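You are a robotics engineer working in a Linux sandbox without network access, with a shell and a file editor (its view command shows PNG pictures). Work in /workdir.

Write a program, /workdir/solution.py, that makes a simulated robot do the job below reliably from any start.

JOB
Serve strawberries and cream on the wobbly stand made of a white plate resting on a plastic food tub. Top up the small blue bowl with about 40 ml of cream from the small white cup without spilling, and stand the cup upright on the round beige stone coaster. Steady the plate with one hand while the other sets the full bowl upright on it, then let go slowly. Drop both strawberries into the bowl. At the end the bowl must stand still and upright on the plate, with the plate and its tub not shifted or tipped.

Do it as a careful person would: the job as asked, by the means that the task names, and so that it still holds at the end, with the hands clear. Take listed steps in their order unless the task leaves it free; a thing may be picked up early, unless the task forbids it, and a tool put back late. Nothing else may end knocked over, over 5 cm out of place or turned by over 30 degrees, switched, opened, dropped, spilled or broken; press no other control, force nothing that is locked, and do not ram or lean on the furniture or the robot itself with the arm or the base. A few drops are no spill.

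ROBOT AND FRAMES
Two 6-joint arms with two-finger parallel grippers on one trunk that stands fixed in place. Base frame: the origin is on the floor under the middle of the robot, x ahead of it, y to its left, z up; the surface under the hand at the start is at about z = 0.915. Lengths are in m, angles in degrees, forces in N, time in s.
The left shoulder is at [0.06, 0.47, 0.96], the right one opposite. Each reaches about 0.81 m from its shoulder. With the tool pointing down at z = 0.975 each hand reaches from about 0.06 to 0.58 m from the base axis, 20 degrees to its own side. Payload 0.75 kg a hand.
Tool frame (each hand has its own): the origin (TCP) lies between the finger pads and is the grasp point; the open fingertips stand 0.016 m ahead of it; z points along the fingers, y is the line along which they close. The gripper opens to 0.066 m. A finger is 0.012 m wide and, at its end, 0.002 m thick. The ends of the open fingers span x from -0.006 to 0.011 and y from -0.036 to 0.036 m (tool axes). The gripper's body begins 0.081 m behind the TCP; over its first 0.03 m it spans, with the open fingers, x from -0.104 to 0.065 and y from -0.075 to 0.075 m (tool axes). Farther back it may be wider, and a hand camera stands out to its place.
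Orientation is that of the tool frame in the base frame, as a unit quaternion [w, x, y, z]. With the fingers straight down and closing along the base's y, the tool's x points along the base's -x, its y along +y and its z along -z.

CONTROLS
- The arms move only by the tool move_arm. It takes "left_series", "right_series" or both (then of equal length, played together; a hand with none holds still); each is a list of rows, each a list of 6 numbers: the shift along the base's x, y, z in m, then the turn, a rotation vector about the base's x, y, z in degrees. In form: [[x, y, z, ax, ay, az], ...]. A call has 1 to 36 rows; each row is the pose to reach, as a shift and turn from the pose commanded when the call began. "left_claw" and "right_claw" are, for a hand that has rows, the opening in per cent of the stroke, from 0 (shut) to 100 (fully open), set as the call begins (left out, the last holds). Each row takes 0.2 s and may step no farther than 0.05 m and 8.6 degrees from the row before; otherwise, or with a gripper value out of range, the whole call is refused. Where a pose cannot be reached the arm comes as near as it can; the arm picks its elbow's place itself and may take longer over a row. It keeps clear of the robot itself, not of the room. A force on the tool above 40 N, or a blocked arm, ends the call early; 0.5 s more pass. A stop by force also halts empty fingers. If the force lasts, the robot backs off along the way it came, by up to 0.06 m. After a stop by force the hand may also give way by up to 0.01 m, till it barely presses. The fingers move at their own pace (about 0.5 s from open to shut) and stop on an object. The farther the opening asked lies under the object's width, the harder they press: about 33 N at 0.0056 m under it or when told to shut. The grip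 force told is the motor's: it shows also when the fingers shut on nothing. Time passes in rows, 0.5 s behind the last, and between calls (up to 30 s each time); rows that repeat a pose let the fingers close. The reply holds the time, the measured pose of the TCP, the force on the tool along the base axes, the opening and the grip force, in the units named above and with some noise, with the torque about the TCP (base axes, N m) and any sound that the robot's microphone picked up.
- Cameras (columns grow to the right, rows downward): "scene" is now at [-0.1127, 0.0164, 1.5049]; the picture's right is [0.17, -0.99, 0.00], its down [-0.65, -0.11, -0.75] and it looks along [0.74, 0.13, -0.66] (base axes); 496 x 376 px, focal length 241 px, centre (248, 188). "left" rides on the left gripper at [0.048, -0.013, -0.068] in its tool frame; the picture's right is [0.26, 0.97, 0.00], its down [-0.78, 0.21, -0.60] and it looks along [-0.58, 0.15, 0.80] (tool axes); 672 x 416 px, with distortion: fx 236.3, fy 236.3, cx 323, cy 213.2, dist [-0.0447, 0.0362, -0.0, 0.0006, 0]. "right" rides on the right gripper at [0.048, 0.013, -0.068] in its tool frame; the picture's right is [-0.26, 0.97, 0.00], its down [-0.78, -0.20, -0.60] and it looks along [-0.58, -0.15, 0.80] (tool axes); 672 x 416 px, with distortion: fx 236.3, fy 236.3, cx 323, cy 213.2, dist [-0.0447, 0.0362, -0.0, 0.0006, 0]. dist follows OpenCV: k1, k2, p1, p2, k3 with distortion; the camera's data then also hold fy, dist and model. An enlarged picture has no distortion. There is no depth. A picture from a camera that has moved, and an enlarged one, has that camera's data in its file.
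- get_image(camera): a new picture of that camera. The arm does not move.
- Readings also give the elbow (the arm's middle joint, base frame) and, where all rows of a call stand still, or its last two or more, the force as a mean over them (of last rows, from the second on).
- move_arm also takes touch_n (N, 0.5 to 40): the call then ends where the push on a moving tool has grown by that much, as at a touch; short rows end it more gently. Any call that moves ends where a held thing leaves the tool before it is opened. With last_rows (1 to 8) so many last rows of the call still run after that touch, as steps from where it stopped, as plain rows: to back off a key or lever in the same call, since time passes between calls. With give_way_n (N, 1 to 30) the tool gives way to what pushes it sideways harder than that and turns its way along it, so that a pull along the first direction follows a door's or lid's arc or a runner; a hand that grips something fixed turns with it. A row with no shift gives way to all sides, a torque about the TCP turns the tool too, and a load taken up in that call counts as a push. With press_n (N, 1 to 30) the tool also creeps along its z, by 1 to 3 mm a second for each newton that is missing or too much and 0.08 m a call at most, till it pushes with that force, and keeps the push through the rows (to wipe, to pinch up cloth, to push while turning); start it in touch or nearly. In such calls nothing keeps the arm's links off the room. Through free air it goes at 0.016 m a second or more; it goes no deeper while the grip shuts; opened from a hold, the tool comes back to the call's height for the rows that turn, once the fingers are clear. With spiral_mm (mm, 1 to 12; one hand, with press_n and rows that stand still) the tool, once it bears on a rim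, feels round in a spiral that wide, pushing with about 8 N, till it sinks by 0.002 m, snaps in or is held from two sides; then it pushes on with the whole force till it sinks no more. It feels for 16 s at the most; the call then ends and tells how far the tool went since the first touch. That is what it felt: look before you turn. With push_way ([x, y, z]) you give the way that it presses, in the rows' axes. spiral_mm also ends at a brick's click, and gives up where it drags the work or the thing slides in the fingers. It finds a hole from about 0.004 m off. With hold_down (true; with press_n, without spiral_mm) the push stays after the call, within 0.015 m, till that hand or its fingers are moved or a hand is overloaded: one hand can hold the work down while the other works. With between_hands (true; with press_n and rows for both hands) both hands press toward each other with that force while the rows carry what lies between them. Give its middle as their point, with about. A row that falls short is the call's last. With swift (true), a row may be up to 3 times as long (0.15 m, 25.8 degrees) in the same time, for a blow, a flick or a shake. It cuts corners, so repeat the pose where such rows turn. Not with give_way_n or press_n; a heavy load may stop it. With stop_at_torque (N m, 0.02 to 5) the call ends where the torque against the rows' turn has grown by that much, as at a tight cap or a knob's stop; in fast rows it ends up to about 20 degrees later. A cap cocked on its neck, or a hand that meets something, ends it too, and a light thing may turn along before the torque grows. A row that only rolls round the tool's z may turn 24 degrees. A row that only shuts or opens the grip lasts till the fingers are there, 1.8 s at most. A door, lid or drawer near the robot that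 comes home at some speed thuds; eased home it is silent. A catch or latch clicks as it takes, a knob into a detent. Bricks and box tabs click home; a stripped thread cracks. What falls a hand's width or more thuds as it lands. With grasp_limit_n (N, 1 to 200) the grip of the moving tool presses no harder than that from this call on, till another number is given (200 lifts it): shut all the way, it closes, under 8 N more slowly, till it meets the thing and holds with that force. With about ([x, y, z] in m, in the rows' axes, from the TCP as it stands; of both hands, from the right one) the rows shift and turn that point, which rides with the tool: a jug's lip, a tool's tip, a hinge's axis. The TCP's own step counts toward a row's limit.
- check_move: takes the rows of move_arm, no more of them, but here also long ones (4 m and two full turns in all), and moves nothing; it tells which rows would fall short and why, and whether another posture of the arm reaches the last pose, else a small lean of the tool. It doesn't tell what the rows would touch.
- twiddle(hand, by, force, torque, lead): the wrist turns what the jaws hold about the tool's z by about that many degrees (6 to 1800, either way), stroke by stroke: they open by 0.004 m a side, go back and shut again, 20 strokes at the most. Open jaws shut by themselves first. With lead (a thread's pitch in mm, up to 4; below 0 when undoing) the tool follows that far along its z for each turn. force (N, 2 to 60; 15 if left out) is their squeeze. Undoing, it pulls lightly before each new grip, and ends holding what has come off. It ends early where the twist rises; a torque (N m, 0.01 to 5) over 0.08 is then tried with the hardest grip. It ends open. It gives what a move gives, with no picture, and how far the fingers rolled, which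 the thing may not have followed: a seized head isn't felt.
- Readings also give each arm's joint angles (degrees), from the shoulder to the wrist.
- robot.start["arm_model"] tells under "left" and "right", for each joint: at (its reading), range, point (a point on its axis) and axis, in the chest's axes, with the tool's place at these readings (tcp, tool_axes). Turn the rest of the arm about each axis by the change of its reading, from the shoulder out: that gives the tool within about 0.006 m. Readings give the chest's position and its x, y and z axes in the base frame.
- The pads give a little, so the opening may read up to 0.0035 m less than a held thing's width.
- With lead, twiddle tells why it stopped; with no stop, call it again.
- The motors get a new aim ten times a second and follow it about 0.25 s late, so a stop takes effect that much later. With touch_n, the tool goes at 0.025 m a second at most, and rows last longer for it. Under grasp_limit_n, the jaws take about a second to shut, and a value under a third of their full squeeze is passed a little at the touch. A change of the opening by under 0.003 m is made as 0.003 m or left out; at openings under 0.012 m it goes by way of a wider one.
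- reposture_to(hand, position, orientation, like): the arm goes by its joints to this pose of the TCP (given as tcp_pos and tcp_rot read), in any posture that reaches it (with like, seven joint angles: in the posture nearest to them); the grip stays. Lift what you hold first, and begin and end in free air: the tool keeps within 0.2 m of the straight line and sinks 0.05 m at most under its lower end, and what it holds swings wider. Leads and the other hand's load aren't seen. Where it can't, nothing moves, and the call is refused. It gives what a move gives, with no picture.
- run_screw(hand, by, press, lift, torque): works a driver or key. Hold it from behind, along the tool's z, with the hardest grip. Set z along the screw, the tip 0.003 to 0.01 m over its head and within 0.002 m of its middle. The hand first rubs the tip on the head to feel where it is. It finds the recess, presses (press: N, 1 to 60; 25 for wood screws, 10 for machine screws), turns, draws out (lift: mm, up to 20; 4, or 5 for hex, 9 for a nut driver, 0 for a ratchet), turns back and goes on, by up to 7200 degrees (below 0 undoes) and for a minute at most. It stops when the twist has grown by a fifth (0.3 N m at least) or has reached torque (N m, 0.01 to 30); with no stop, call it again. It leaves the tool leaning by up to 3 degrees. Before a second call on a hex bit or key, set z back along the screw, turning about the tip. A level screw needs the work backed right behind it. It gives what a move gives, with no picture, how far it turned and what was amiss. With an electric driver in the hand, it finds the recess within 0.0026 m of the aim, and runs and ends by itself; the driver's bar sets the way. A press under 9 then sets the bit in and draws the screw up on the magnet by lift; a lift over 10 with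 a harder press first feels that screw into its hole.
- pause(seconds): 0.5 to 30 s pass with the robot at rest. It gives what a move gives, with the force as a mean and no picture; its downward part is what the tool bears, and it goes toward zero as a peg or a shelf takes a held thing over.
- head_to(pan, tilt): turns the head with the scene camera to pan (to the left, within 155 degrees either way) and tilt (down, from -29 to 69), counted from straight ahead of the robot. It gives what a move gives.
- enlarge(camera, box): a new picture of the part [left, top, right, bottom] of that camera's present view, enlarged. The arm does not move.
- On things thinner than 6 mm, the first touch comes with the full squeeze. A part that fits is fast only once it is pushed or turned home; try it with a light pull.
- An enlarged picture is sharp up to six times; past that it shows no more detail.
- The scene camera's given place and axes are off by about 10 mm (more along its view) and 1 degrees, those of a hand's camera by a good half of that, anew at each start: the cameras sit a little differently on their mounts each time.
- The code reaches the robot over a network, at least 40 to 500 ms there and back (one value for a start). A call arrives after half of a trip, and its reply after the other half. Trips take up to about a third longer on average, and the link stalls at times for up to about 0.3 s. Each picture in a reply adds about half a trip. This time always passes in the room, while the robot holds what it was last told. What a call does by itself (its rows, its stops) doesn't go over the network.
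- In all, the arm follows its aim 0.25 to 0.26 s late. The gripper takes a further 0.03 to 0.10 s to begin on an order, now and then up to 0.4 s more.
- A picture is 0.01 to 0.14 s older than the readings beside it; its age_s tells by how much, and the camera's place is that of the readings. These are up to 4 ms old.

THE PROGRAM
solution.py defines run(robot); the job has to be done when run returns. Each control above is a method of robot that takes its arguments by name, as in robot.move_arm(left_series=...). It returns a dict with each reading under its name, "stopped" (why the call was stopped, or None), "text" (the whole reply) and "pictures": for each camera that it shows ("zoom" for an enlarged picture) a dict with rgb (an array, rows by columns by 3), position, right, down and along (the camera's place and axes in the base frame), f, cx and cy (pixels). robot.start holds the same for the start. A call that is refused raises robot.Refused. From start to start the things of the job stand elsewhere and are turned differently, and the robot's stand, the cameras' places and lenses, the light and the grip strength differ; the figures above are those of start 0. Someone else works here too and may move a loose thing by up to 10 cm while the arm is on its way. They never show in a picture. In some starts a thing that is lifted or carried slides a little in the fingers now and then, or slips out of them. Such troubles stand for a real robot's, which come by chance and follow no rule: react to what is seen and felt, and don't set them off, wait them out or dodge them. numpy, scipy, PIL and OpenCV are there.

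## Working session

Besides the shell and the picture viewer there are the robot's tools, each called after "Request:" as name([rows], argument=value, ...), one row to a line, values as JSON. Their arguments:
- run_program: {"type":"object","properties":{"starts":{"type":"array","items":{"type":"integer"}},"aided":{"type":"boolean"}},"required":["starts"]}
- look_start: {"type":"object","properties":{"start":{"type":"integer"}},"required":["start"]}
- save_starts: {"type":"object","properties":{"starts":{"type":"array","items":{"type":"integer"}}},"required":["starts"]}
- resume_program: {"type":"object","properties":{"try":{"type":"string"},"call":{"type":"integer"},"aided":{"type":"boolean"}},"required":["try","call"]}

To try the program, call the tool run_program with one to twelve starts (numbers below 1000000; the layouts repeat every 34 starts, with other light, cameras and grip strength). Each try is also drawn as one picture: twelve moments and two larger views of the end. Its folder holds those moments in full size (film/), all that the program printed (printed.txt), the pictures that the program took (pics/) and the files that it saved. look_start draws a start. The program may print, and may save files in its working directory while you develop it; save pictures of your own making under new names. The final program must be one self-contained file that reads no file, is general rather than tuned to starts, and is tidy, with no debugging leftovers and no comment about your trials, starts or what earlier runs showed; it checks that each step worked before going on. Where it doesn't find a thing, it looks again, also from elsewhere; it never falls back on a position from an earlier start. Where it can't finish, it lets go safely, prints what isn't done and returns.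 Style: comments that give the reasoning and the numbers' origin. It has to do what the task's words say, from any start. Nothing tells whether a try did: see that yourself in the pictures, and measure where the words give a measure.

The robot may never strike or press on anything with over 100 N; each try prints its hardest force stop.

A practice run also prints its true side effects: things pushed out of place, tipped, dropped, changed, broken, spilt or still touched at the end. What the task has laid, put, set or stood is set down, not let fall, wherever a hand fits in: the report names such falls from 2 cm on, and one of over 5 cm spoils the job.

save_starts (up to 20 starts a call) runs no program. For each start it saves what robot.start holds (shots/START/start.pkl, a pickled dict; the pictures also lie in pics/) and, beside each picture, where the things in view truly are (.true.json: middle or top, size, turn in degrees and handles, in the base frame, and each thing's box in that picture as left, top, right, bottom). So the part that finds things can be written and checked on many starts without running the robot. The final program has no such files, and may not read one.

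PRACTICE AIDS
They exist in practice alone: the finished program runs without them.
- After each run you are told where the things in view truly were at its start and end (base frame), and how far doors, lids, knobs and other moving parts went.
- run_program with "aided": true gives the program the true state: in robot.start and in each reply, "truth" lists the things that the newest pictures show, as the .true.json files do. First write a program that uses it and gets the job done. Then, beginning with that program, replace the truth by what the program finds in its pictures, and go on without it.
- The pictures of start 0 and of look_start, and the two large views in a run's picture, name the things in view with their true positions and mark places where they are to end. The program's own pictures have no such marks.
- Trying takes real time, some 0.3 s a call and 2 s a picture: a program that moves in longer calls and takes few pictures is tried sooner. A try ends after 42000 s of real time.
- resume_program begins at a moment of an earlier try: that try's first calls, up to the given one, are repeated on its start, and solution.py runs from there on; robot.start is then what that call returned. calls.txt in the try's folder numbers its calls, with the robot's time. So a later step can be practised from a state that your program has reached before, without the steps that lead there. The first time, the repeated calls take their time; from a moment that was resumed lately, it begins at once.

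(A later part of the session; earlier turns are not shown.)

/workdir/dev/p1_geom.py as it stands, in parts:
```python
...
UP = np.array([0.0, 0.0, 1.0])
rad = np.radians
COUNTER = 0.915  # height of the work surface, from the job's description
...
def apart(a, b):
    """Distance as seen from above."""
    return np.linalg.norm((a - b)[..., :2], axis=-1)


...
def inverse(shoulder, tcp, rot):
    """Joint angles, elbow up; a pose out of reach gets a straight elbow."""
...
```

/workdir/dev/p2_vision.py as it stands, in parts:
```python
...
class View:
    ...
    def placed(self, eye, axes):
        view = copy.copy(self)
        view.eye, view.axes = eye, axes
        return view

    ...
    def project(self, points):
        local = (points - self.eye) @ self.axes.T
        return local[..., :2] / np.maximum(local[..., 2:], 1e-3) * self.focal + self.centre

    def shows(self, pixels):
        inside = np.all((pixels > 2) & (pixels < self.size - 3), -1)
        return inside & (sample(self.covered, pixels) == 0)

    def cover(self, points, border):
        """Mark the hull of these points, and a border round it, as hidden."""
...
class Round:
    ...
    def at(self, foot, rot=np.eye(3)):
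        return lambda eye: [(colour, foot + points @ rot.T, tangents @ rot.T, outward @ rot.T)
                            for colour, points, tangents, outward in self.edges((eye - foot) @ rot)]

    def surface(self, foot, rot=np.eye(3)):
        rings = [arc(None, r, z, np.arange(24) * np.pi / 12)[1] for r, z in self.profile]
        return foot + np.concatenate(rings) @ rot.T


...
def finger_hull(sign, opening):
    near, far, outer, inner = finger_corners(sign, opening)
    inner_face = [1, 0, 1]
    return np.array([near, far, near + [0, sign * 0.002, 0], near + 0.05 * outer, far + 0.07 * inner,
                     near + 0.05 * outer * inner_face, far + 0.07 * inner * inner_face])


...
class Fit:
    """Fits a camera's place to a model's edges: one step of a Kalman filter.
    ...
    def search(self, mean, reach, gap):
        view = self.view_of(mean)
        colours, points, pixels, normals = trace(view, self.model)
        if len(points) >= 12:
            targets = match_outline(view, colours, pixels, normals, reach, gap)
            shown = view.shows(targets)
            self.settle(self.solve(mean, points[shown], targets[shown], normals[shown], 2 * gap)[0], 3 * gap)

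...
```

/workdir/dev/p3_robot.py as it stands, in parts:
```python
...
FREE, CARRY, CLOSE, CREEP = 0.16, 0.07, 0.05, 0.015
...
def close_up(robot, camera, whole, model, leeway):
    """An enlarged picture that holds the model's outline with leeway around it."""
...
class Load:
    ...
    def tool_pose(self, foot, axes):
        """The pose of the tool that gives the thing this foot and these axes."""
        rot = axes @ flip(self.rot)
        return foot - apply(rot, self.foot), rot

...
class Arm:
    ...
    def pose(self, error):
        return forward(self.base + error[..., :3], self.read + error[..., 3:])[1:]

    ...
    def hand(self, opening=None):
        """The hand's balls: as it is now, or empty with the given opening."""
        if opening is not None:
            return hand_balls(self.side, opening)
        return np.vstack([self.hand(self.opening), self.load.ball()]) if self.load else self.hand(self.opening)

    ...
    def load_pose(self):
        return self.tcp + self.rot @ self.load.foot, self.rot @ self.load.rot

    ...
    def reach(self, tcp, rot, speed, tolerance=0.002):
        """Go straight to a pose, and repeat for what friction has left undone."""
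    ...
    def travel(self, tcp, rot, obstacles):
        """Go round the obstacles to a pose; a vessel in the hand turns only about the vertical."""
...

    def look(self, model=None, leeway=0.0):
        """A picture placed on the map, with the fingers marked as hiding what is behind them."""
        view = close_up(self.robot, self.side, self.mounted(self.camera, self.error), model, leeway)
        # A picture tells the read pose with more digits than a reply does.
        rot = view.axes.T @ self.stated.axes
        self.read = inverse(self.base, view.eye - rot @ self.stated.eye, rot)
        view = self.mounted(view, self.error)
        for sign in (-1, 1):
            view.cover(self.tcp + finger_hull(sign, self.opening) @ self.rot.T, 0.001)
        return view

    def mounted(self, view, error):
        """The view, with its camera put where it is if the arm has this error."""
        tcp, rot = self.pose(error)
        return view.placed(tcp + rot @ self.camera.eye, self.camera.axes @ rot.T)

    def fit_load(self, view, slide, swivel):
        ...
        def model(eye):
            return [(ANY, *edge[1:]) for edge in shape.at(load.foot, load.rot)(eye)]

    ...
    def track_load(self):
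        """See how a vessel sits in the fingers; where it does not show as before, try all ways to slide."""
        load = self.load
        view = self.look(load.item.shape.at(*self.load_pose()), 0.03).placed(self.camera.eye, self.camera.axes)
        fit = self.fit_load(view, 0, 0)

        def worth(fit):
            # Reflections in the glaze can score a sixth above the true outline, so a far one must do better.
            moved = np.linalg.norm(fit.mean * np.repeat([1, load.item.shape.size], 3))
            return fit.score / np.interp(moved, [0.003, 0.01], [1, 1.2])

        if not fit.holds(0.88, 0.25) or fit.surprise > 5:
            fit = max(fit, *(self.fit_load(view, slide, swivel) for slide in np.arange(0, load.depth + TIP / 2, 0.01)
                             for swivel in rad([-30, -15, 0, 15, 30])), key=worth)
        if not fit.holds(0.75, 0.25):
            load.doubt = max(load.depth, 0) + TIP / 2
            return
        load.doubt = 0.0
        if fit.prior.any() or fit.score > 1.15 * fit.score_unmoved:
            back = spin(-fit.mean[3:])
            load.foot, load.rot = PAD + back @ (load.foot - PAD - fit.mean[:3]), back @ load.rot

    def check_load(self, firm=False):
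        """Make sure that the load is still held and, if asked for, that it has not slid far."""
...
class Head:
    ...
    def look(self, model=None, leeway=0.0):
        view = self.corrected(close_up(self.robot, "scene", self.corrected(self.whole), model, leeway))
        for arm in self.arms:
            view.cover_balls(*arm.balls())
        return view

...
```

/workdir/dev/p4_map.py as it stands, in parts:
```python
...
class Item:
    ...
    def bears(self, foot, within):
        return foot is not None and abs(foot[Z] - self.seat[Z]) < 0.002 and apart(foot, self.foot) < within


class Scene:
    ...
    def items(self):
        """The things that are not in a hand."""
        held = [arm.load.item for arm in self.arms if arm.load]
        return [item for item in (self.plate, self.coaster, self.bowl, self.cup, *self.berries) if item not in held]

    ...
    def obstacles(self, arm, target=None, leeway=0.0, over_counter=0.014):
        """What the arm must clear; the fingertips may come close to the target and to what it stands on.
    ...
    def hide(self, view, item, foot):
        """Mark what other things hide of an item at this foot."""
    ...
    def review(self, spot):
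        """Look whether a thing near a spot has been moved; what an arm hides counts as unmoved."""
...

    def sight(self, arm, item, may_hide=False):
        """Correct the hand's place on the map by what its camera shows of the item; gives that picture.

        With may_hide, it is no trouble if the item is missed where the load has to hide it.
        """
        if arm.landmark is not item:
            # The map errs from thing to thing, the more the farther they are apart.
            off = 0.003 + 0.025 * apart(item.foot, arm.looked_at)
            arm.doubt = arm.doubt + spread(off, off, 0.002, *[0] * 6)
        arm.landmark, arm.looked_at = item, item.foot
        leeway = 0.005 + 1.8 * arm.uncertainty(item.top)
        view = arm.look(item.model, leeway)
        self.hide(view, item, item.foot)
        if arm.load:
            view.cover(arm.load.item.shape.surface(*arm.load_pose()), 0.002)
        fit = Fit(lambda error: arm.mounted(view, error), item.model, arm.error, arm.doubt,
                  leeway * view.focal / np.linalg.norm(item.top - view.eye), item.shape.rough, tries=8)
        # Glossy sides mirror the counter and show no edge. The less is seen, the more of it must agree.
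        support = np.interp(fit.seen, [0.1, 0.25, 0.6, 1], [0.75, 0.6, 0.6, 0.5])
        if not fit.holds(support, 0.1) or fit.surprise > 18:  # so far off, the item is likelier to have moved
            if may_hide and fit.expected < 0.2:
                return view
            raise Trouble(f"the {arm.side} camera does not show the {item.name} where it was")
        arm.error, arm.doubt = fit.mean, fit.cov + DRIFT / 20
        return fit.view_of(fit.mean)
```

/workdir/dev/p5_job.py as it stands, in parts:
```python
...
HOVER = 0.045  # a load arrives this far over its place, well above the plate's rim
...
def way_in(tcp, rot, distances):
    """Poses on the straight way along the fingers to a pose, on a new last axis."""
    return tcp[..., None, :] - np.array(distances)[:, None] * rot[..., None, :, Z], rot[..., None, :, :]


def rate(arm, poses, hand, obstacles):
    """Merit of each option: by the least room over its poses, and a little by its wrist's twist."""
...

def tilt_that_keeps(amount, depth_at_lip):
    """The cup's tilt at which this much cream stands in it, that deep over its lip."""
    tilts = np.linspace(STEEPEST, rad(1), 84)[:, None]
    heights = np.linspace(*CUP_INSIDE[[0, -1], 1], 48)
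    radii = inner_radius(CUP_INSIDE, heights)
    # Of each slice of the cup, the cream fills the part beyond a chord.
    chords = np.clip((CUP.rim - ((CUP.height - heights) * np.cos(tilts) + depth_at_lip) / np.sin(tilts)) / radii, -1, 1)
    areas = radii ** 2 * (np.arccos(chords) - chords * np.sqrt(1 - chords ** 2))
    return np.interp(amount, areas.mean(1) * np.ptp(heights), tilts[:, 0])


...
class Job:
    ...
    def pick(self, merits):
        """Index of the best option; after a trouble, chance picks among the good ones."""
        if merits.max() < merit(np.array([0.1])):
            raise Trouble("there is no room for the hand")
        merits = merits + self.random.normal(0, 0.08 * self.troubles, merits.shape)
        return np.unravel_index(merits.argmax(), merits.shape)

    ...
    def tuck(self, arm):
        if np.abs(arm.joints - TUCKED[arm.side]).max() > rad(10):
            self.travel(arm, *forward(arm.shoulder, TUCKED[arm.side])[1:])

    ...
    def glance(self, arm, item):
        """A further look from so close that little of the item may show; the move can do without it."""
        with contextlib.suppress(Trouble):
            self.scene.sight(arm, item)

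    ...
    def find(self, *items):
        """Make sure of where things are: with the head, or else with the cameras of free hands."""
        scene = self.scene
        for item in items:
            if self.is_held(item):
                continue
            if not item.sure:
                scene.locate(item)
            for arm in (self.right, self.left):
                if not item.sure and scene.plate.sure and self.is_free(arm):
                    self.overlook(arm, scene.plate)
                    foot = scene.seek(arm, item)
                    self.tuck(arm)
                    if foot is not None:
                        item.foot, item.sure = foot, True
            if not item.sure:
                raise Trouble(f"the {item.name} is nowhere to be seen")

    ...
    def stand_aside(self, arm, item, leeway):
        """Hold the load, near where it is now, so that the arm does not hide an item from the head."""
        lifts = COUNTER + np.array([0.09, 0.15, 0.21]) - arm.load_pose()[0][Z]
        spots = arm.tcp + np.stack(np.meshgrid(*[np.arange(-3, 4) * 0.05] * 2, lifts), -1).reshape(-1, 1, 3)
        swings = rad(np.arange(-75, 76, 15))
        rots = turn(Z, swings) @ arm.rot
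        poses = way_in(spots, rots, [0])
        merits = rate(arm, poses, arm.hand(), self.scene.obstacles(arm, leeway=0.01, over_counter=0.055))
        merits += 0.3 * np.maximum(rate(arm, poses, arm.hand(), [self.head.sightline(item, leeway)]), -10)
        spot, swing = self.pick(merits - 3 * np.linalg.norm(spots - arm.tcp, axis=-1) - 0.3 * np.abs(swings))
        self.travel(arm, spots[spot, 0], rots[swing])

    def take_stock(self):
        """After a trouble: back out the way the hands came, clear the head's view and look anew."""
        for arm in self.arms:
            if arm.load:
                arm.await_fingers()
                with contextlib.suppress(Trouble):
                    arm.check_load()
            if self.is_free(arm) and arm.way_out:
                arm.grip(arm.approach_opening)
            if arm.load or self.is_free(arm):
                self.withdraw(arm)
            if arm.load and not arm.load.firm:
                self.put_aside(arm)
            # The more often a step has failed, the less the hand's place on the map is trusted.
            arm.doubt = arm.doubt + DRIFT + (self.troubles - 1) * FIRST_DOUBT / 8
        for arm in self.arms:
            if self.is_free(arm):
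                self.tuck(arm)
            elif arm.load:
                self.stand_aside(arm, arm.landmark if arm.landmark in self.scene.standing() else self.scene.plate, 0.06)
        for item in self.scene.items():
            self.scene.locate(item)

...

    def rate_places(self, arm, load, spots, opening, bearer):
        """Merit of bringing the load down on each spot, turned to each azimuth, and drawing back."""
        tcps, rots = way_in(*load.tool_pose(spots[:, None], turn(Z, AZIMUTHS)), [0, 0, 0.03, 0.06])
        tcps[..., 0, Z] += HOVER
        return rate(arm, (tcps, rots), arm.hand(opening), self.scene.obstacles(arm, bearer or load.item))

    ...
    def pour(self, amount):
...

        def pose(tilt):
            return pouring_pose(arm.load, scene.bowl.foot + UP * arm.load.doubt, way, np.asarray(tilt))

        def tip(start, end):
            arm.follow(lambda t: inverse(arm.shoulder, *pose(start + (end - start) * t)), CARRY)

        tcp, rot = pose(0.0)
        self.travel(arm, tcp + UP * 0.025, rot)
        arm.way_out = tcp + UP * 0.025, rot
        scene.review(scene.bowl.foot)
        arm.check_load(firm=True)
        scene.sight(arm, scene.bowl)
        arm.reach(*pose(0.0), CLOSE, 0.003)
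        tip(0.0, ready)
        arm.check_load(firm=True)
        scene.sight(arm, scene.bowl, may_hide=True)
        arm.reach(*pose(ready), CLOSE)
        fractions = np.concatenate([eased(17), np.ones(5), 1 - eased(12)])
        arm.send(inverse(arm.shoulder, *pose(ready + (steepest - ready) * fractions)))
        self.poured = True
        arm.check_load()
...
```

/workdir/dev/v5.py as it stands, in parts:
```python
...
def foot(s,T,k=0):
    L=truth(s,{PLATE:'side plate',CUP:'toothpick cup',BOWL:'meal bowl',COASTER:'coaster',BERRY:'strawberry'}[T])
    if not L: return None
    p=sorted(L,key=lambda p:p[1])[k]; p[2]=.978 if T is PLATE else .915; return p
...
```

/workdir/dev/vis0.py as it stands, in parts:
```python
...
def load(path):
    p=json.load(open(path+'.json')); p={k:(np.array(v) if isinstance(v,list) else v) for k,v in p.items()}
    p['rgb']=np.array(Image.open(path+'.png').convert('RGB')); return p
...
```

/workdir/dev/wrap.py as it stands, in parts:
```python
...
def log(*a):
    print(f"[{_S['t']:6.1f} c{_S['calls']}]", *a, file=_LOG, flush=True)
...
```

View /workdir/pics/s25.png

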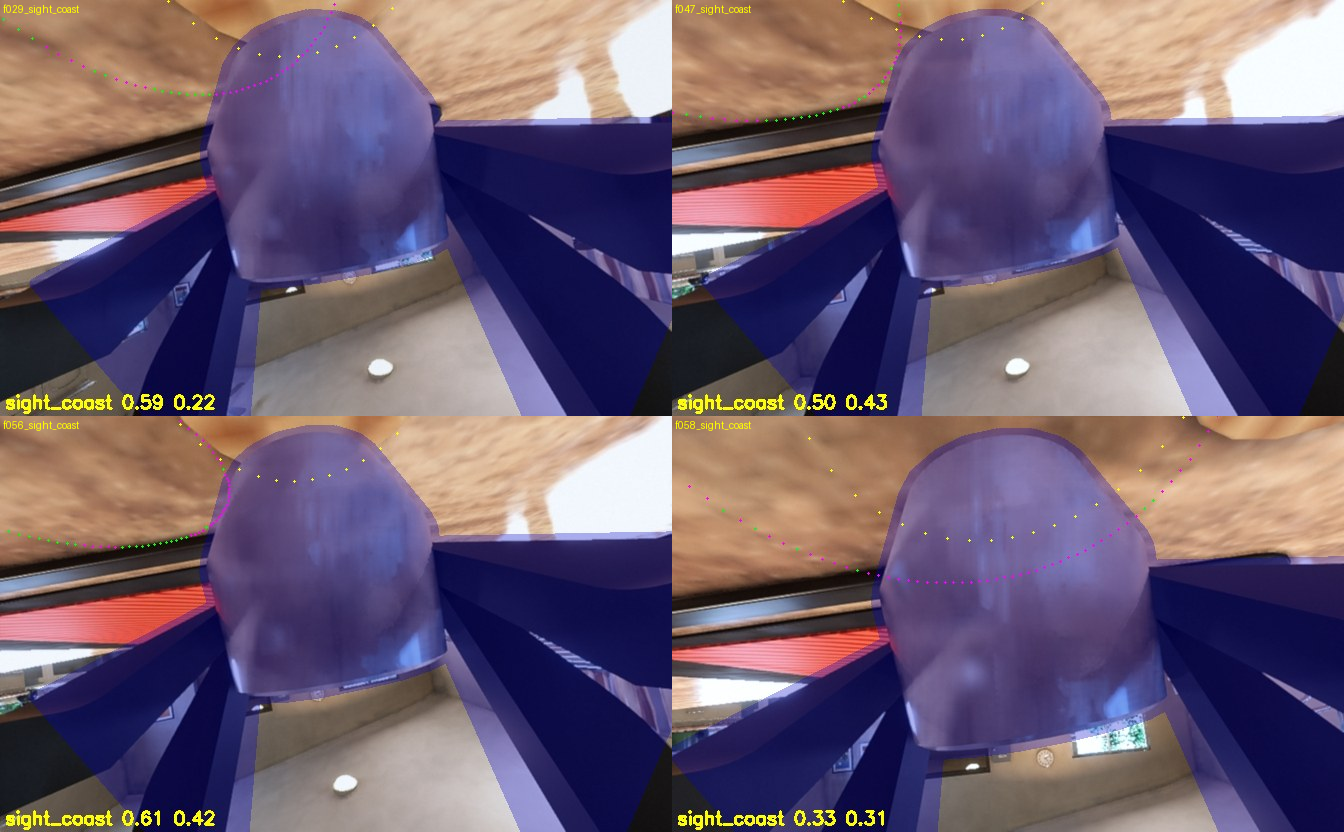

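```bash
cd /workdir && cat > dev/t35.py <<'EOF'
import re,glob,sys,collections,numpy as np
rows=collections.defaultdict(list)
for f in sorted(sum([glob.glob(f'runs/{r}_start*/log.txt') for r in sys.argv[1:]],[])):
    L=open(f).read().split('\n'); step='';k=0
    for i,l in enumerate(L):
        m=re.search(r'== (\w+)',l)
        if m and m[1] not in('tuck',): step=m[1];k=0
        m=re.search(r'(f\d+) sight_(\w+)\s+sup (\S+) seen (\S+) exp (\S+) score (\S+)/(\S+) chi (\d+)',l)
        if m:
            k+=1; bad='TROUBLE' in L[i+1]
            rows[step,m[2],min(k,3)].append((float(m[3]),float(m[4]),float(m[5]),float(m[6])/max(float(m[4]),.01),int(m[8]),bad,f[5:-8]+'/'+m[1]))
for key,r in sorted(rows.items()):
    a=np.array([x[:5] for x in r if not x[5]]); 
    if len(a)==0: continue
    q=lambda c:' '.join(f'{v:.2f}' for v in np.percentile(a[:,c],[0,5,50]))
    print(f'{key[0][:12]:12s} {key[1]:5s} {key[2]} n={len(a):3d} bad={sum(x[5] for x in r):2d} | sup {q(0)} | exp {q(2)} | sc/seen {q(3)} | chi {np.percentile(a[:,4],95):.0f} {a[:,4].max():.0f}')
print()
for key,r in sorted(rows.items()):
    for x in r:
        if x[5]: print(key,' '.join(f'{v:.2f}' for v in x[:4]),x[4],x[6])
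EOF
python3 dev/t35.py 019 020 022 023 | cut -c1-150
```

```text
approach     bowl  1 n= 38 bad= 0 | sup 0.83 0.84 0.93 | exp 0.85 0.88 0.94 | sc/seen 0.27 0.28 0.32 | chi 1 1
approach     bowl  2 n= 38 bad= 0 | sup 0.83 0.89 0.95 | exp 0.72 0.83 0.89 | sc/seen 0.28 0.28 0.31 | chi 1 1
approach     bowl  3 n= 48 bad= 0 | sup 0.82 0.85 0.95 | exp 0.65 0.82 0.85 | sc/seen 0.27 0.28 0.31 | chi 0 0
approach     cup   1 n= 40 bad= 0 | sup 0.62 0.68 0.85 | exp 1.00 1.00 1.00 | sc/seen 0.21 0.24 0.30 | chi 1 2
approach     cup   2 n= 40 bad= 0 | sup 0.62 0.71 0.77 | exp 1.00 1.00 1.00 | sc/seen 0.21 0.23 0.26 | chi 0 4
approach     cup   3 n= 63 bad= 0 | sup 0.57 0.65 0.74 | exp 1.00 1.00 1.00 | sc/seen 0.17 0.19 0.23 | chi 3 4
approach     straw 1 n= 50 bad= 0 | sup 0.98 0.99 1.00 | exp 0.88 1.00 1.00 | sc/seen 0.34 0.35 0.37 | chi 2 13
approach     straw 2 n= 50 bad= 0 | sup 0.88 0.99 1.00 | exp 0.87 1.00 1.00 | sc/seen 0.32 0.34 0.36 | chi 2 4
approach     straw 3 n= 44 bad= 0 | sup 0.96 0.99 1.00 | exp 0.86 1.00 1.00 | sc/seen 0.34 0.34 0.36 | chi 0 1
drop_berry   bowl  1 n= 54 bad= 0 | sup 0.82 0.87 0.98 | exp 0.24 0.31 0.52 | sc/seen 0.31 0.32 0.37 | chi 2 14
drop_berry   bowl  2 n= 50 bad= 0 | sup 0.79 0.81 0.94 | exp 0.42 0.43 0.53 | sc/seen 0.25 0.27 0.33 | chi 3 4
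introduce    plate 1 n=  3 bad= 0 | sup 0.88 0.89 0.96 | exp 0.81 0.81 0.82 | sc/seen 0.34 0.34 0.36 | chi 0 0
introduce    plate 2 n=  3 bad= 0 | sup 0.87 0.87 0.87 | exp 0.80 0.80 0.80 | sc/seen 0.33 0.33 0.34 | chi 0 0
introduce    plate 3 n= 12 bad= 0 | sup 0.67 0.67 0.89 | exp 0.45 0.46 0.55 | sc/seen 0.24 0.25 0.35 | chi 1 1
overlook     bowl  1 n= 12 bad= 0 | sup 0.68 0.69 0.79 | exp 0.98 0.99 1.00 | sc/seen 0.23 0.23 0.26 | chi 1 2
overlook     cup   1 n=  3 bad= 0 | sup 0.74 0.74 0.74 | exp 1.00 1.00 1.00 | sc/seen 0.25 0.25 0.25 | chi 0 0
overlook     plate 1 n= 66 bad= 0 | sup 0.84 0.89 0.97 | exp 0.62 0.68 0.93 | sc/seen 0.31 0.34 0.38 | chi 2 4
overlook     plate 2 n= 25 bad= 0 | sup 0.81 0.81 0.89 | exp 0.67 0.67 0.80 | sc/seen 0.30 0.31 0.34 | chi 1 3
overlook     plate 3 n=125 bad= 0 | sup 0.74 0.77 0.88 | exp 0.36 0.37 0.58 | sc/seen 0.27 0.29 0.34 | chi 1 2
pour         bowl  1 n= 33 bad= 0 | sup 0.85 0.86 0.95 | exp 0.20 0.24 0.34 | sc/seen 0.27 0.29 0.34 | chi 0 0
pour         bowl  2 n= 33 bad= 0 | sup 0.00 0.44 0.98 | exp 0.00 0.08 0.42 | sc/seen 0.00 0.08 0.30 | chi 5 12
set_down     coast 1 n= 30 bad= 5 | sup 0.61 0.93 1.00 | exp 0.14 0.21 0.36 | sc/seen 0.19 0.27 0.30 | chi 0 14
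set_down     coast 2 n= 29 bad= 1 | sup 0.80 0.82 0.96 | exp 0.26 0.29 0.38 | sc/seen 0.23 0.25 0.29 | chi 1 1
set_down     cup   1 n=  9 bad= 0 | sup 0.54 0.61 0.75 | exp 0.81 0.82 0.88 | sc/seen 0.16 0.18 0.24 | chi 1 1
set_down     cup   3 n= 28 bad= 0 | sup 0.70 0.72 0.81 | exp 0.78 0.79 0.82 | sc/seen 0.22 0.22 0.25 | chi 2 2
set_down     plate 1 n= 25 bad= 0 | sup 0.82 0.83 0.90 | exp 0.24 0.24 0.28 | sc/seen 0.31 0.32 0.34 | chi 1 1
set_down     plate 2 n= 24 bad= 0 | sup 0.73 0.81 0.91 | exp 0.22 0.22 0.27 | sc/seen 0.29 0.31 0.33 | chi 1 1

('set_down', 'coast', 1) 0.59 0.22 0.12 0.14 5 023_start25/f029
('set_down', 'coast', 1) 0.55 0.24 0.13 0.12 4 023_start25/f038
('set_down', 'coast', 1) 0.50 0.43 0.14 0.14 11 023_start25/f047
('set_down', 'coast', 1) 0.54 0.47 0.13 0.15 21 023_start25/f067
('set_down', 'coast', 1) 0.47 0.48 0.10 0.15 7 023_start25/f076
('set_down', 'coast', 2) 0.33 0.31 0.21 0.06 22 023_start25/f058
```

```bash
cd /workdir && grep -nE "==|TROUBLE|INJECT|  load |fit_load|truth tooth" runs/023_start7/log.txt | cut -c1-170 | sed -n 8,110p | grep -vE "tuck|introduce" | awk 'BEGIN{n=0} /fit_load/{n++; if(n>1) next} !/fit_load/{n=0} {print}' | grep -v truth | head -70
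```

```text
29:[  13.3 c24] == overlook right plate (real 72)
38:[  31.4 c29] == approach right cup     (real 106)
55:[  55.4 c41] INJECT cup_high
60:[  63.2 c46]   f019 fit_load sup 0.86 seen 0.71 exp 0.68 score 0.22/0.10 chi 11 d [-9.8 -0.2 -9.1] [ 0.2 -1.2 -0.2]
81:[  63.2 c46] TROUBLE in check_load the cup has slid in the fingers
82:[  63.2 c46] == take_stock (real 209)
84:[  69.0 c48]   f040 fit_load sup 0.88 seen 0.71 exp 0.72 score 0.22/0.22 chi 0 d [-0.   0.   0.1] [0.  0.1 0. ]
85:[  69.0 c48]     load 0.0541 slid 13.4 firm False [32.2  0.7 32.2] foot [ 661.7 -349.3  947.2] axis [ 0.7 -1.2]
86:[  69.0 c48] == put_aside right (real 229)
87:[  69.0 c48] == set_down right    (real 229)
90:[  69.0 c49]   f041 fit_load sup 0.88 seen 0.71 exp 0.72 score 0.22/0.22 chi 0 d [-0.  -0.   0.1] [-0.   0.1  0. ]
91:[  69.0 c49]     load 0.0541 slid 13.4 firm False [32.2  0.7 32.2] foot [ 661.7 -349.3  947.4] axis [ 0.6 -1.2]
94:[  71.2 c51]   f042 fit_load sup 0.88 seen 0.71 exp 0.72 score 0.22/0.22 chi 0 d [-0.  -0.   0.1] [-0.   0.1  0. ]
95:[  71.2 c51]     load 0.0541 slid 13.4 firm False [32.2  0.7 32.2] foot [ 662.5 -351.   936.7] axis [ 0.3 -0.2]
131:[ 102.9 c71] == top_up_bowl (real 369)
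132:[ 102.9 c71] == make_room_to_pour (real 369)
133:[ 102.9 c71] == take_cup (real 373)
136:[ 102.9 c71] == approach right cup     (real 376)
160:[ 142.8 c91]   f056 fit_load sup 0.57 seen 0.72 exp 0.67 score 0.13/0.12 chi 18 d [-11.3   1.   -6.3] [ 3.5 -4.7 -3.3]
181:[ 142.8 c91] TROUBLE in check_load the cup has slid in the fingers
182:[ 142.8 c91] == take_stock (real 542)
184:[ 148.8 c93]   f077 fit_load sup 0.88 seen 0.79 exp 0.79 score 0.25/0.24 chi 0 d [0. 0. 0.] [ 0.   0.1 -0. ]
190:[ 148.8 c93]     load 0.0513 slid 30.1 firm False [39.1  1.  49.4] foot [ 668.4 -353.8  933.3] axis [-1.1 -1.6]
191:[ 148.8 c93] == put_aside right (real 567)
192:[ 148.8 c93] == set_down right    (real 567)
195:[ 148.8 c94]   f083 fit_load sup 0.86 seen 0.79 exp 0.79 score 0.24/0.24 chi 0 d [0. 0. 0.] [-0.  0. -0.]
201:[ 148.8 c94]     load 0.0513 slid 30.1 firm False [39.1  1.  49.4] foot [ 668.7 -353.6  933.9] axis [-1.2 -1.7]
206:[ 155.5 c97]   f089 fit_load sup 0.86 seen 0.79 exp 0.79 score 0.25/0.24 chi 0 d [0.  0.1 0. ] [ 0.   0.1 -0. ]
```

```bash
cd /workdir && sed -n 52,60p runs/023_start7/log.txt | cut -c1-170; echo ...; sed -n 150,160p runs/023_start7/log.txt | cut -c1-170; echo ...;  sed -n 183,300p runs/023_start7/log.txt | grep -E "truth tooth|grip|TROUBLE|load 0|==|SOUND" | cut -c1-150 | head -50
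```

```text
[  52.0 c40]   f018 sight_cup sup 0.75 seen 1.00 exp 1.00 score 0.25/0.24 chi 0 d [-0.1 -0.   0. ] [0. 0. 0. 0. 0. 0.]
[  52.0 c40]     r error [ 6.5 -0.4  0.5] [ 0.  -0.1 -0.1 -1.1 -0.8  0.1] tcp [ 646.6 -337.5  969.2] [-37.  46.]
[  55.4 c41]     line r to [ 661.8 -350.7  948. ] [-38.  46.] miss [-1.3 -0.1  0.5] [ 0.  -0.2  0.2]
[  55.4 c41] INJECT cup_high
[  57.8 c42]     line r to [ 660.5 -350.8  961.5] [-37.  46.] miss [ 0.9  0.1 -1.7] [ 0.4  0.3 -0.3]
[  60.1 c43]     grip r 0.0000 -> 0.0541 32.8 tcp [ 661.1 -350.8  960.2]
[  63.2 c45]       truth toothpick cup [ 650. -343.  968.] tilt 0
[  63.2 c45]     line r to [ 661.1 -350.8  992.2] [-37.  46.] miss [-0.5  0.4 -3.7] [0.  0.4 0. ]
[  63.2 c46]   f019 fit_load sup 0.86 seen 0.71 exp 0.68 score 0.22/0.10 chi 11 d [-9.8 -0.2 -9.1] [ 0.2 -1.2 -0.2]
...
[ 131.2 c83]     line r to [ 648.4 -336.6  969.6] [-45.  46.] miss [ 0.8 -0.3  2.3] [-0.  -0.1  0.1]
[ 132.4 c84]     line r to [ 648.4 -336.6  969.6] [-45.  46.] miss [-0.   0.6 -3.1] [ 0.  -0.   0.4]
[ 133.7 c85]     line r to [ 648.4 -336.6  969.6] [-45.  46.] miss [-1.2  0.3  0.5] [ 0.3  0.3 -0.2]
[ 133.7 c86]   f055 sight_cup sup 0.76 seen 1.00 exp 1.00 score 0.26/0.26 chi 0 d [0.2 0.  0. ] [-0.  0. -0.  0. -0. -0.]
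[ 133.7 c86]     r error [ 6.7 -0.4  0.6] [ 0.  -0.1 -0.1 -1.2 -0.8  0.3] tcp [ 648.  -336.9  970.1] [-45.  46.]
[ 137.0 c87]     line r to [ 663.2 -351.3  948. ] [-45.  46.] miss [-0.8 -0.6 -0.8] [ 0.2  0.2 -0.2]
[ 139.3 c88]       truth toothpick cup [ 652. -344.  940.] tilt 0
[ 139.3 c88]     grip r 0.0000 -> 0.0547 32.9 tcp [ 662.7 -352.1  947.7]
[ 142.8 c90]       truth toothpick cup [ 657. -347.  954.] tilt 2
[ 142.8 c90]     line r to [ 662.6 -352.   992.7] [-45.  46.] miss [-0.6  1.6 -0.9] [0.6 0.2 0.3]
[ 142.8 c91]   f056 fit_load sup 0.57 seen 0.72 exp 0.67 score 0.13/0.12 chi 18 d [-11.3   1.   -6.3] [ 3.5 -4.7 -3.3]
...
[ 148.8 c92]       truth toothpick cup [ 657. -347.  958.] tilt 2
[ 148.8 c93]     load 0.0513 slid 30.1 firm False [39.1  1.  49.4] foot [ 668.4 -353.8  933.3] axis [-1.1 -1.6]
[ 148.8 c93] == put_aside right (real 567)
[ 148.8 c93] == set_down right    (real 567)
[ 148.8 c94]       truth toothpick cup [ 657. -347.  959.] tilt 2
[ 148.8 c94]     load 0.0513 slid 30.1 firm False [39.1  1.  49.4] foot [ 668.7 -353.6  933.9] axis [-1.2 -1.7]
[ 154.2 c95]       truth toothpick cup [ 631. -330.  965.] tilt 0
[ 155.5 c96]       truth toothpick cup [ 630. -330.  961.] tilt 0
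[ 155.5 c97]     load 0.0513 slid 30.1 firm False [39.1  1.  49.4] foot [ 641.6 -337.   935.5] axis [-0.1  0.2]
[ 158.4 c98]       truth toothpick cup [ 631. -329.  948.] tilt 0
[ 160.1 c99]       truth toothpick cup [ 631. -329.  946.] tilt 0
[ 161.8 c100]       truth toothpick cup [ 630. -329.  941.] tilt 0
[ 164.6 c102]       truth toothpick cup [ 631. -329.  941.] tilt 0
[ 166.2 c103]       truth toothpick cup [ 631. -329.  940.] tilt 0
[ 167.7 c104]     grip r 0.0553 -> 0.0554 0.0 tcp [ 636.7 -332.7  978.4]
[ 169.1 c105]     grip r 0.0593 -> 0.0592 0.1 tcp [ 636.7 -332.7  978.6]
[ 171.4 c106]     grip r 0.0660 -> 0.066 0.1 tcp [ 637.  -332.6  979. ]
[ 179.9 c109] == tuck left (real 681)
[ 179.9 c109] == tuck right (real 681)
[ 187.7 c116] == top_up_bowl (real 709)
[ 187.7 c116] == make_room_to_pour (real 709)
[ 187.7 c116] == take_cup (real 713)
[ 187.7 c116] == introduce right (real 713)
[ 187.7 c116] == approach right cup     (real 716)
[ 197.5 c117]     grip r 0.0660 -> 0.066 0.0 tcp [ 202.6 -520.7 1145. ]
[ 217.3 c129]       truth toothpick cup [ 632. -328.  940.] tilt 0
[ 217.3 c129]     grip r 0.0000 -> 0.0564 33.1 tcp [ 642.  -336.2  947.6]
[ 220.8 c131]       truth toothpick cup [ 632. -330.  960.] tilt 1
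[ 220.8 c132]       truth toothpick cup [ 632. -330.  961.] tilt 1
[ 220.8 c132] TROUBLE in check_load the cup has slid in the fingers
[ 220.8 c132] == take_stock (real 827)
[ 227.3 c133]       truth toothpick cup [ 633. -330.  965.] tilt 1
```

```bash
cd /workdir && python3 - <<'EOF'
def sub(path, old, new):
    s = open(path).read(); assert s.count(old) == 1, (path, old, s.count(old)); open(path, 'w').write(s.replace(old, new))
sub('dev/p3_robot.py', '''    def look(self, model=None, leeway=0.0):
        """A picture placed on the map, with the fingers marked as hiding what is behind them."""
        view = close_up(self.robot, self.side, self.mounted(self.camera, self.error), model, leeway)
        # A picture tells the read pose with more digits than a reply does.
        rot = view.axes.T @ self.stated.axes
        self.read = inverse(self.base, view.eye - rot @ self.stated.eye, rot)
        view = self.mounted(view, self.error)
        for sign in (-1, 1):
            view.cover(self.tcp + finger_hull(sign, self.opening) @ self.rot.T, 0.001)
        return view

    def mounted(self, view, error):
        """The view, with its camera put where it is if the arm has this error."""
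        tcp, rot = self.pose(error)
        return view.placed(tcp + rot @ self.camera.eye, self.camera.axes @ rot.T)
''', '''    def look(self, model=None, leeway=0.0, at_load=False):
        """A picture placed on the map."""
        view = close_up(self.robot, self.side, self.mounted(self.camera, self.tcp, self.rot), model, leeway)
        # A picture tells the read pose with more digits than a reply does.
        rot = view.axes.T @ self.stated.axes
        self.read = inverse(self.base, view.eye - rot @ self.stated.eye, rot)
        return self.mounted(self.masked(view, at_load), self.tcp, self.rot)

    def masked(self, view, at_load=False):
        """The view in the tool frame, with the fingers and the load marked as hiding what is behind them."""
        view = view.placed(self.camera.eye, self.camera.axes)
        view.covered = np.zeros_like(view.covered)
        for sign in (-1, 1):
            view.cover(finger_hull(sign, self.opening), 0.001)
        if self.load and not at_load:
            view.cover(self.load.item.shape.surface(self.load.foot, self.load.rot), 0.002)
        return view

    def mounted(self, view, tcp, rot):
        """The view, with its camera put where it is if the tool has this pose."""
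        return view.placed(tcp + rot @ self.camera.eye, self.camera.axes @ rot.T)
''')
sub('dev/p3_robot.py', '''        view = self.look(load.item.shape.at(*self.load_pose()), 0.03).placed(self.camera.eye, self.camera.axes)
''', '''        view = self.look(load.item.shape.at(*self.load_pose()), 0.03, at_load=True)
        view = view.placed(self.camera.eye, self.camera.axes)
''')
sub('dev/p4_map.py', '''    def sight(self, arm, item, may_hide=False):
''', '''    def prospect(self, arm, item, tcp, rot):
        """The share of an item's outline that the hand's camera would show from a pose."""
        view = arm.mounted(arm.masked(arm.camera), tcp, rot)
        self.hide(view, item, item.foot)
        return view.shows(view.project(np.concatenate([edge[1] for edge in item.model(view.eye)]))).mean()

    def sight(self, arm, item, may_hide=False):
''')
sub('dev/p4_map.py', '''        if arm.load:
            view.cover(arm.load.item.shape.surface(*arm.load_pose()), 0.002)
        fit = Fit(lambda error: arm.mounted(view, error), item.model, arm.error, arm.doubt,
''', '''        fit = Fit(lambda error: arm.mounted(view, *arm.pose(error)), item.model, arm.error, arm.doubt,
''')
sub('dev/p4_map.py', '''        support = np.interp(fit.seen, [0.1, 0.25, 0.6, 1], [0.75, 0.6, 0.6, 0.5])
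''', '''        support = np.interp(fit.seen, [0.1, 0.25, 0.6, 1], [0.75, 0.6, 0.6, 0.5])
        if item is self.coaster:
            support = 0.72  # it is matt, and the counter's grain can pass for 0.6 of its outline
''')
sub('dev/p4_map.py', '''            if may_hide and fit.expected < 0.2:
''', '''            if may_hide and fit.expected < 0.25:
''')
sub('dev/p5_job.py', '''        lifts = COUNTER + np.array([0.09, 0.15, 0.21]) - arm.load_pose()[0][Z]
        spots = arm.tcp + np.stack(np.meshgrid(*[np.arange(-3, 4) * 0.05] * 2, lifts), -1).reshape(-1, 1, 3)
''', '''        spots = arm.tcp + lattice(0.05, COUNTER + np.array([0.09, 0.15, 0.21]) - arm.load_pose()[0][Z])
        spots = spots[spots[:, X] > min(arm.tcp[X], self.scene.plate.foot[X] - 0.1) - 0.001, None]  # over the counter
''')
sub('dev/p5_job.py', '''def tilt_that_keeps(''', '''def lattice(step, lifts):
    """Offsets of up to three steps along x and y, at each of some heights."""
    return np.stack(np.meshgrid(*[np.arange(-3, 4) * step] * 2, lifts), -1).reshape(-1, 3)


def tilt_that_keeps(''')
sub('dev/p5_job.py', '''    def rate_places(self,''', '''    def carry_to(self, arm, item, tcp, rot):
        """Bring the load to a pose over an item, and look at that; first from aside, if the load hides too much."""
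        scene = self.scene
        # Less than 0.08 m of an outline is too easily mistaken.
        from_aside = self.troubles or scene.prospect(arm, item, tcp, rot) * 2 * np.pi * item.shape.radius < 0.08
        if from_aside:
            spots = tcp + lattice(0.04, [0, 0.04, 0.08])
            shares = np.array([scene.prospect(arm, item, spot, rot) for spot in spots])
            merits = rate(arm, way_in(spots, rot, [0]), arm.hand(), scene.obstacles(arm, leeway=0.008))
            merits += 10 * np.minimum(shares - shares.max(), 0.6 - shares.max()) - 5 * apart(spots, tcp)
            self.travel(arm, spots[self.pick(merits)], rot)
            scene.review(item.foot)
            arm.check_load()
            scene.sight(arm, item)
        self.travel(arm, tcp, rot)
        arm.way_out = tcp, rot
        scene.review(item.foot)
        arm.check_load()
        scene.sight(arm, item, may_hide=from_aside)

    def rate_places(self,''')
EOF
grep -n "def set_down" -A32 dev/p5_job.py; grep -n "mounted" dev/*.py | grep -v "^dev/p[34]" | head; sed -n 1,40p dev/t33.py
```

```text
279:    def set_down(self, arm, bearer, spots, costs):
280-        """Stand the load on the best of some spots, on a bearer or on the counter; let go and draw back."""
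281-        load, opening = arm.load, arm.approach_opening
282-        foot, axes = arm.load_pose()
283-        swings = np.abs(bearing(heading(AZIMUTHS - bearing(axes[:, X]))))
284-        merits = self.rate_places(arm, load, spots, opening, bearer) - costs[:, None] + costs.min()
285-        spot, azimuth = self.pick(merits if load.firm else merits - 2 * swings)  # a loose load is swung least
286-        spot, axes = spots[spot], turn(Z, AZIMUTHS[azimuth])
287-        hover = load.tool_pose(spot + UP * HOVER, axes)
288-        if np.linalg.norm(foot - spot) > HOVER + 0.015 or swings[azimuth] > rad(12):
289-            self.travel(arm, *hover)
290-        arm.way_out = hover
291-        if bearer:
292-            self.scene.review(spot)
293-        for height, look in ((0.022, self.scene.sight), (0.008, self.glance)):
294-            arm.check_load()
295-            if bearer:
296-                look(arm, bearer)
297-            arm.reach(*load.tool_pose(spot + UP * (height + load.doubt), axes), CLOSE)
298-        if load.item.shape in (CUP, BOWL):
299-            self.touch_down(arm, *load.tool_pose(spot, axes))
300-        else:
301-            arm.reach(*load.tool_pose(spot + UP * 0.001, axes), CREEP)  # fruit is too soft to press down
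302-        load.item.foot = np.append(arm.load_pose()[0][:2], spot[Z])
303-        arm.way_out = arm.tcp - 0.07 * arm.rot[:, Z], arm.rot
304-        arm.let_go(opening)
305-        if load.item.shape is CUP:
306-            # The open fingers clear its belly by only 3 mm a side, so they leave it by sight.
307-            self.glance(arm, load.item)
308-        arm.line(arm.tcp - 0.025 * arm.rot[:, Z], arm.rot, CREEP, learn=False)
309-        self.withdraw(arm)
310-
311-    def put_aside(self, arm):
exec(open('ld.py').read())
for s,dy in((33,0),(33,.004),(30,0),(30,.004),(0,0),(25,0),(5,0)):
    j=fake(layouts()[s]); R=j.right; sc=j.scene; j.to_keep=13e-6; j.first_level=j.level=.027; sc.television[Y]+=dy; sc.television[X]-=dy
    p,m=j.cup_grasps(); ld=cup_grip(sc.cup,p); o=f'{s} {dy} pitch {D(p)} take {m.max():.1f} coaster {j.rate_coaster(ld):.1f}'
    if j.rate_coaster(ld)<TOO_TIGHT:
        R.load=ld; sc.cup.foot=None; spots=j.free_spots(R); mm=j.rate_places(R,ld,spots,STROKE,None)-5*apart(spots,sc.bowl.foot)[:,None]; k,a=j.pick(mm); R.load=None; sc.cup.foot=spots[k]; j.level=.04
        p,m=j.cup_grasps(); o+=f' detour {(spots[k]-sc.plate.foot)[:2]*1000} {mm.max():.1f} az {D(AZIMUTHS[a])} -> pitch {D(p)} take {m.max():.1f} coaster {j.rate_coaster(cup_grip(sc.cup,p)):.1f}'
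    print(o)
```

```bash
cd /workdir && python3 - <<'EOF'
def sub(path, old, new):
    s = open(path).read(); assert s.count(old) == 1, (path, old, s.count(old)); open(path, 'w').write(s.replace(old, new))
p='dev/p5_job.py'
s=open(p).read()
a=s.index('    def carry_to('); b=s.index('    def rate_places(')
s=s[:a]+'''    def vantage(self, arm, item, tcp, rot):
        """A place near a pose from which the hand's camera sees much of an item past the load."""
        spots = tcp + lattice(0.04, [0, 0.04, 0.08])
        shares = np.array([self.scene.prospect(arm, item, spot, rot) for spot in spots])
        merits = rate(arm, way_in(spots, rot, [0]), arm.hand(), self.scene.obstacles(arm, leeway=0.008))
        return spots[self.pick(merits - 8 * np.maximum(0.6 - shares, 0) - 5 * np.linalg.norm(spots - tcp, axis=1))]

    def carry_to(self, arm, item, tcp, rot, firm=False):
        """Bring the load to a pose over an item, and look at that; first from aside, if the load hides too much."""
        scene, stops = self.scene, [tcp]
        # Less than 0.08 m of an outline is too easily mistaken.
        if self.troubles or scene.prospect(arm, item, tcp, rot) * 2 * np.pi * item.shape.radius < 0.08:
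            stops.insert(0, self.vantage(arm, item, tcp, rot))
        for k, stop in enumerate(stops):
            self.travel(arm, stop, rot)
            arm.way_out = stop, rot
            scene.review(item.foot)
            arm.check_load(firm)
            scene.sight(arm, item, may_hide=k > 0)

'''+s[b:]
open(p,'w').write(s)
sub(p,'''        if np.linalg.norm(foot - spot) > HOVER + 0.015 or swings[azimuth] > rad(12):
            self.travel(arm, *hover)
        arm.way_out = hover
        if bearer:
            self.scene.review(spot)
        for height, look in ((0.022, self.scene.sight), (0.008, self.glance)):
            arm.check_load()
            if bearer:
                look(arm, bearer)
            arm.reach(*load.tool_pose(spot + UP * (height + load.doubt), axes), CLOSE)
''','''        if bearer:
            self.carry_to(arm, bearer, *hover)
        elif np.linalg.norm(foot - spot) > HOVER + 0.015 or swings[azimuth] > rad(12):
            self.travel(arm, *hover)
            arm.check_load()
        arm.way_out = hover
        arm.reach(*load.tool_pose(spot + UP * (0.022 + load.doubt), axes), CLOSE)
        arm.check_load()
        if bearer:
            self.glance(arm, bearer)
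        arm.reach(*load.tool_pose(spot + UP * (0.008 + load.doubt), axes), CLOSE)
''')
sub(p,'''        self.travel(arm, tcp + UP * 0.025, rot)
        arm.way_out = tcp + UP * 0.025, rot
        scene.review(scene.bowl.foot)
        arm.check_load(firm=True)
        scene.sight(arm, scene.bowl)
''','''        self.carry_to(arm, scene.bowl, tcp + UP * 0.025, rot, firm=True)
''')
sub(p,'''        self.tuck(arm)
        self.find(cup)
        if not coaster.bears(cup.foot, within):
''','''        self.tuck(arm)
        self.find(cup)
        self.scene.review(coaster.foot)
        if not coaster.bears(cup.foot, within):
''')
EOF
cat dev/ld.py; sed -n 1,200p dev/f1.py | head -60
```

```text
exec(open('f1.py').read().split("if __name__")[0])
def restore(path):
    st=pickle.load(open(path,'rb')); j=Job(type('R',(),dict(start=ST))); sc=j.scene
    items=[sc.plate,sc.coaster,sc.bowl,sc.cup,*sc.berries]
    for it,(f,s) in zip(items,st['feet']): it.foot,it.sure=f,s
    for a,d in zip(j.arms,st['arms']):
        for k,v in d.items():
            if k not in('cams','ld'): setattr(a,k,v)
        if d['ld']: a.load=Load(items[d['ld'][0]],*d['ld'][1:3])
    sc.television=st['tv']; j.head.whole=type('V',(),dict(eye=np.array([-.11,-.02,1.505])))
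    for k,v in st['job'].items(): setattr(j,k,v)
    return j
import time,sys
exec(''.join(open(f).read() for f in('p1_geom.py','p2_vision.py','p3_robot.py','p4_map.py','p5_job.py')))
from lay import layouts
import pickle
np.set_printoptions(precision=1,suppress=True,linewidth=200)
ST=pickle.load(open('../shots/0/start.pkl','rb'))
def fake(th):
    j=Job(type('R',(),dict(start=ST)))
    for a in j.arms: a.read=TUCKED[a.side]; a.opening=STROKE
    j.head.whole=type('V',(),dict(eye=np.array([-.11,-.02,1.505])))
    sc=j.scene; P=th['side plate']; g=lambda p,z=COUNTER:np.array([p[0],p[1],z])
    sc.plate.foot=g(P,.978); sc.bowl.foot=g(th['meal bowl']); sc.cup.foot=g(th['toothpick cup']); sc.coaster.foot=g(P+[.16,-.13,0]); sc.berries[0].foot=g(P+[-.01,.24,0]); sc.berries[1].foot=g(P+[-.04,.36,0]); sc.television=g(P+[0,-.309,0])
    return j
NAMES='counter plate coaster bowl cup b b tub tv button tvback tvfoot tvfoot2 arm joints'.split()
def worst(arm,poses,hand,obs,names=NAMES):
    r=rooms(arm.shoulder,inverse(arm.shoulder,*poses),hand,obs).min(-2); return f'{names[r.argmin()]}:{r.min():.1f} e{np.degrees(inverse(arm.shoulder,*poses)[...,2].min()):.0f}'
D=lambda a:f'{np.degrees(a):.0f}'
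def azp(rot): return D(bearing(rot[:,Z]))+'/'+D(-np.arcsin(rot[Z,Z]))
if __name__=='__main__':
  for h in (0,.001,.002,.003): print(h,[D(tilt_that_keeps(v*1e-6,h)) for v in (53,30,18.5,13,8,3)])
  for s,th in layouts().items():
    if len(sys.argv)>1 and str(s) not in sys.argv[1:]: continue
    j=fake(th); R,L=j.right,j.left; j.to_keep=13e-6; j.first_level=j.level=.027; sc=j.scene; t=time.time(); p,m=j.cup_grasps(); az=AZIMUTHS[m.argmax()]; h=R.hand(STROKE); lv=aim(0,p).T; ld=Load(sc.cup,lv@(-UP*CUP_GRIP),lv)
    pm=j.rate_pours(ld,sc.bowl.foot); w=POURS[pm.argmax()]; spots,costs=around(sc.coaster.top,.011); k,a=j.pick(j.rate_places(R,ld,spots,STROKE,sc.coaster)-costs[:,None])
    o=f'{s:2d} [{m.max():.1f} {pm.max():.1f}] cup {D(az)}/{D(p)} '+worst(R,way_in(sc.cup.foot+UP*CUP_GRIP,aim(az,p),[0,.04,.09]),h,sc.obstacles(R,sc.cup))
    o+=f' pour {D(w[0])},{D(w[1])},{w[2]*1000:.0f} '+worst(R,pouring_pose(ld,sc.bowl.foot,w,rad(np.linspace(0,74,20))),h,sc.obstacles(R))
    o+=f' put {D(AZIMUTHS[a])},{k} '+worst(R,way_in(spots[k]+UP*CUP_GRIP,aim(AZIMUTHS[a],p),[0,.03,.06]),h,sc.obstacles(R,sc.coaster))
    sc.cup.foot=spots[k]; j.level=.036
    tcp,rot=j.choose_plate_pinch(); o+=f' | plate {azp(rot)} '+worst(L,way_in(tcp,rot,[0,.025,.05]),L.hand(.04),sc.obstacles(L,sc.plate)); L.read=inverse(L.shoulder,tcp,rot)
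    az,ld=j.choose_bowl_grasp(); tcp,rot=ld.tool_pose(sc.bowl.foot,turn(Z,az)); h=R.hand(RIM_OPENING)
    o+=f' | bowl {D(az)} {azp(rot)} s{np.sign(ld.foot[1]):.0f} '+worst(R,way_in(tcp,rot,[0,.04,.08]),h,sc.obstacles(R,sc.bowl))
    spot=sc.plate.seat; a=AZIMUTHS[j.rate_places(R,ld,spot[None],RIM_OPENING,sc.plate).argmax()]; o+=f' put {D(a)} '+worst(R,way_in(*ld.tool_pose(spot,turn(Z,a)),[0,.03,.06]),h,sc.obstacles(R,sc.plate))
    sc.bowl.foot=spot
    L.read=TUCKED['left']
    if s in (0,2,4,6,8,10):
      o+='\n     '
      for A in (L,R):
        for b in sc.berries: o+=f' {A.side[0]} b {j.berry_grasps(A,b)[0].max():.1f}'
        m,tcps,rots=j.drops(A); c=np.unravel_index(m.argmax(),m.shape); tcp,rot=tcps[c],rots[c[2:]]
        o+=f' drop {m.max():.1f} {azp(rot)} {(tcp+rot@PAD-sc.bowl.top)*1000} {np.degrees(inverse(A.shoulder,tcp+UP*HOVER,rot)).round()} |'
    print(o,f'{time.time()-t:.1f}s')
```

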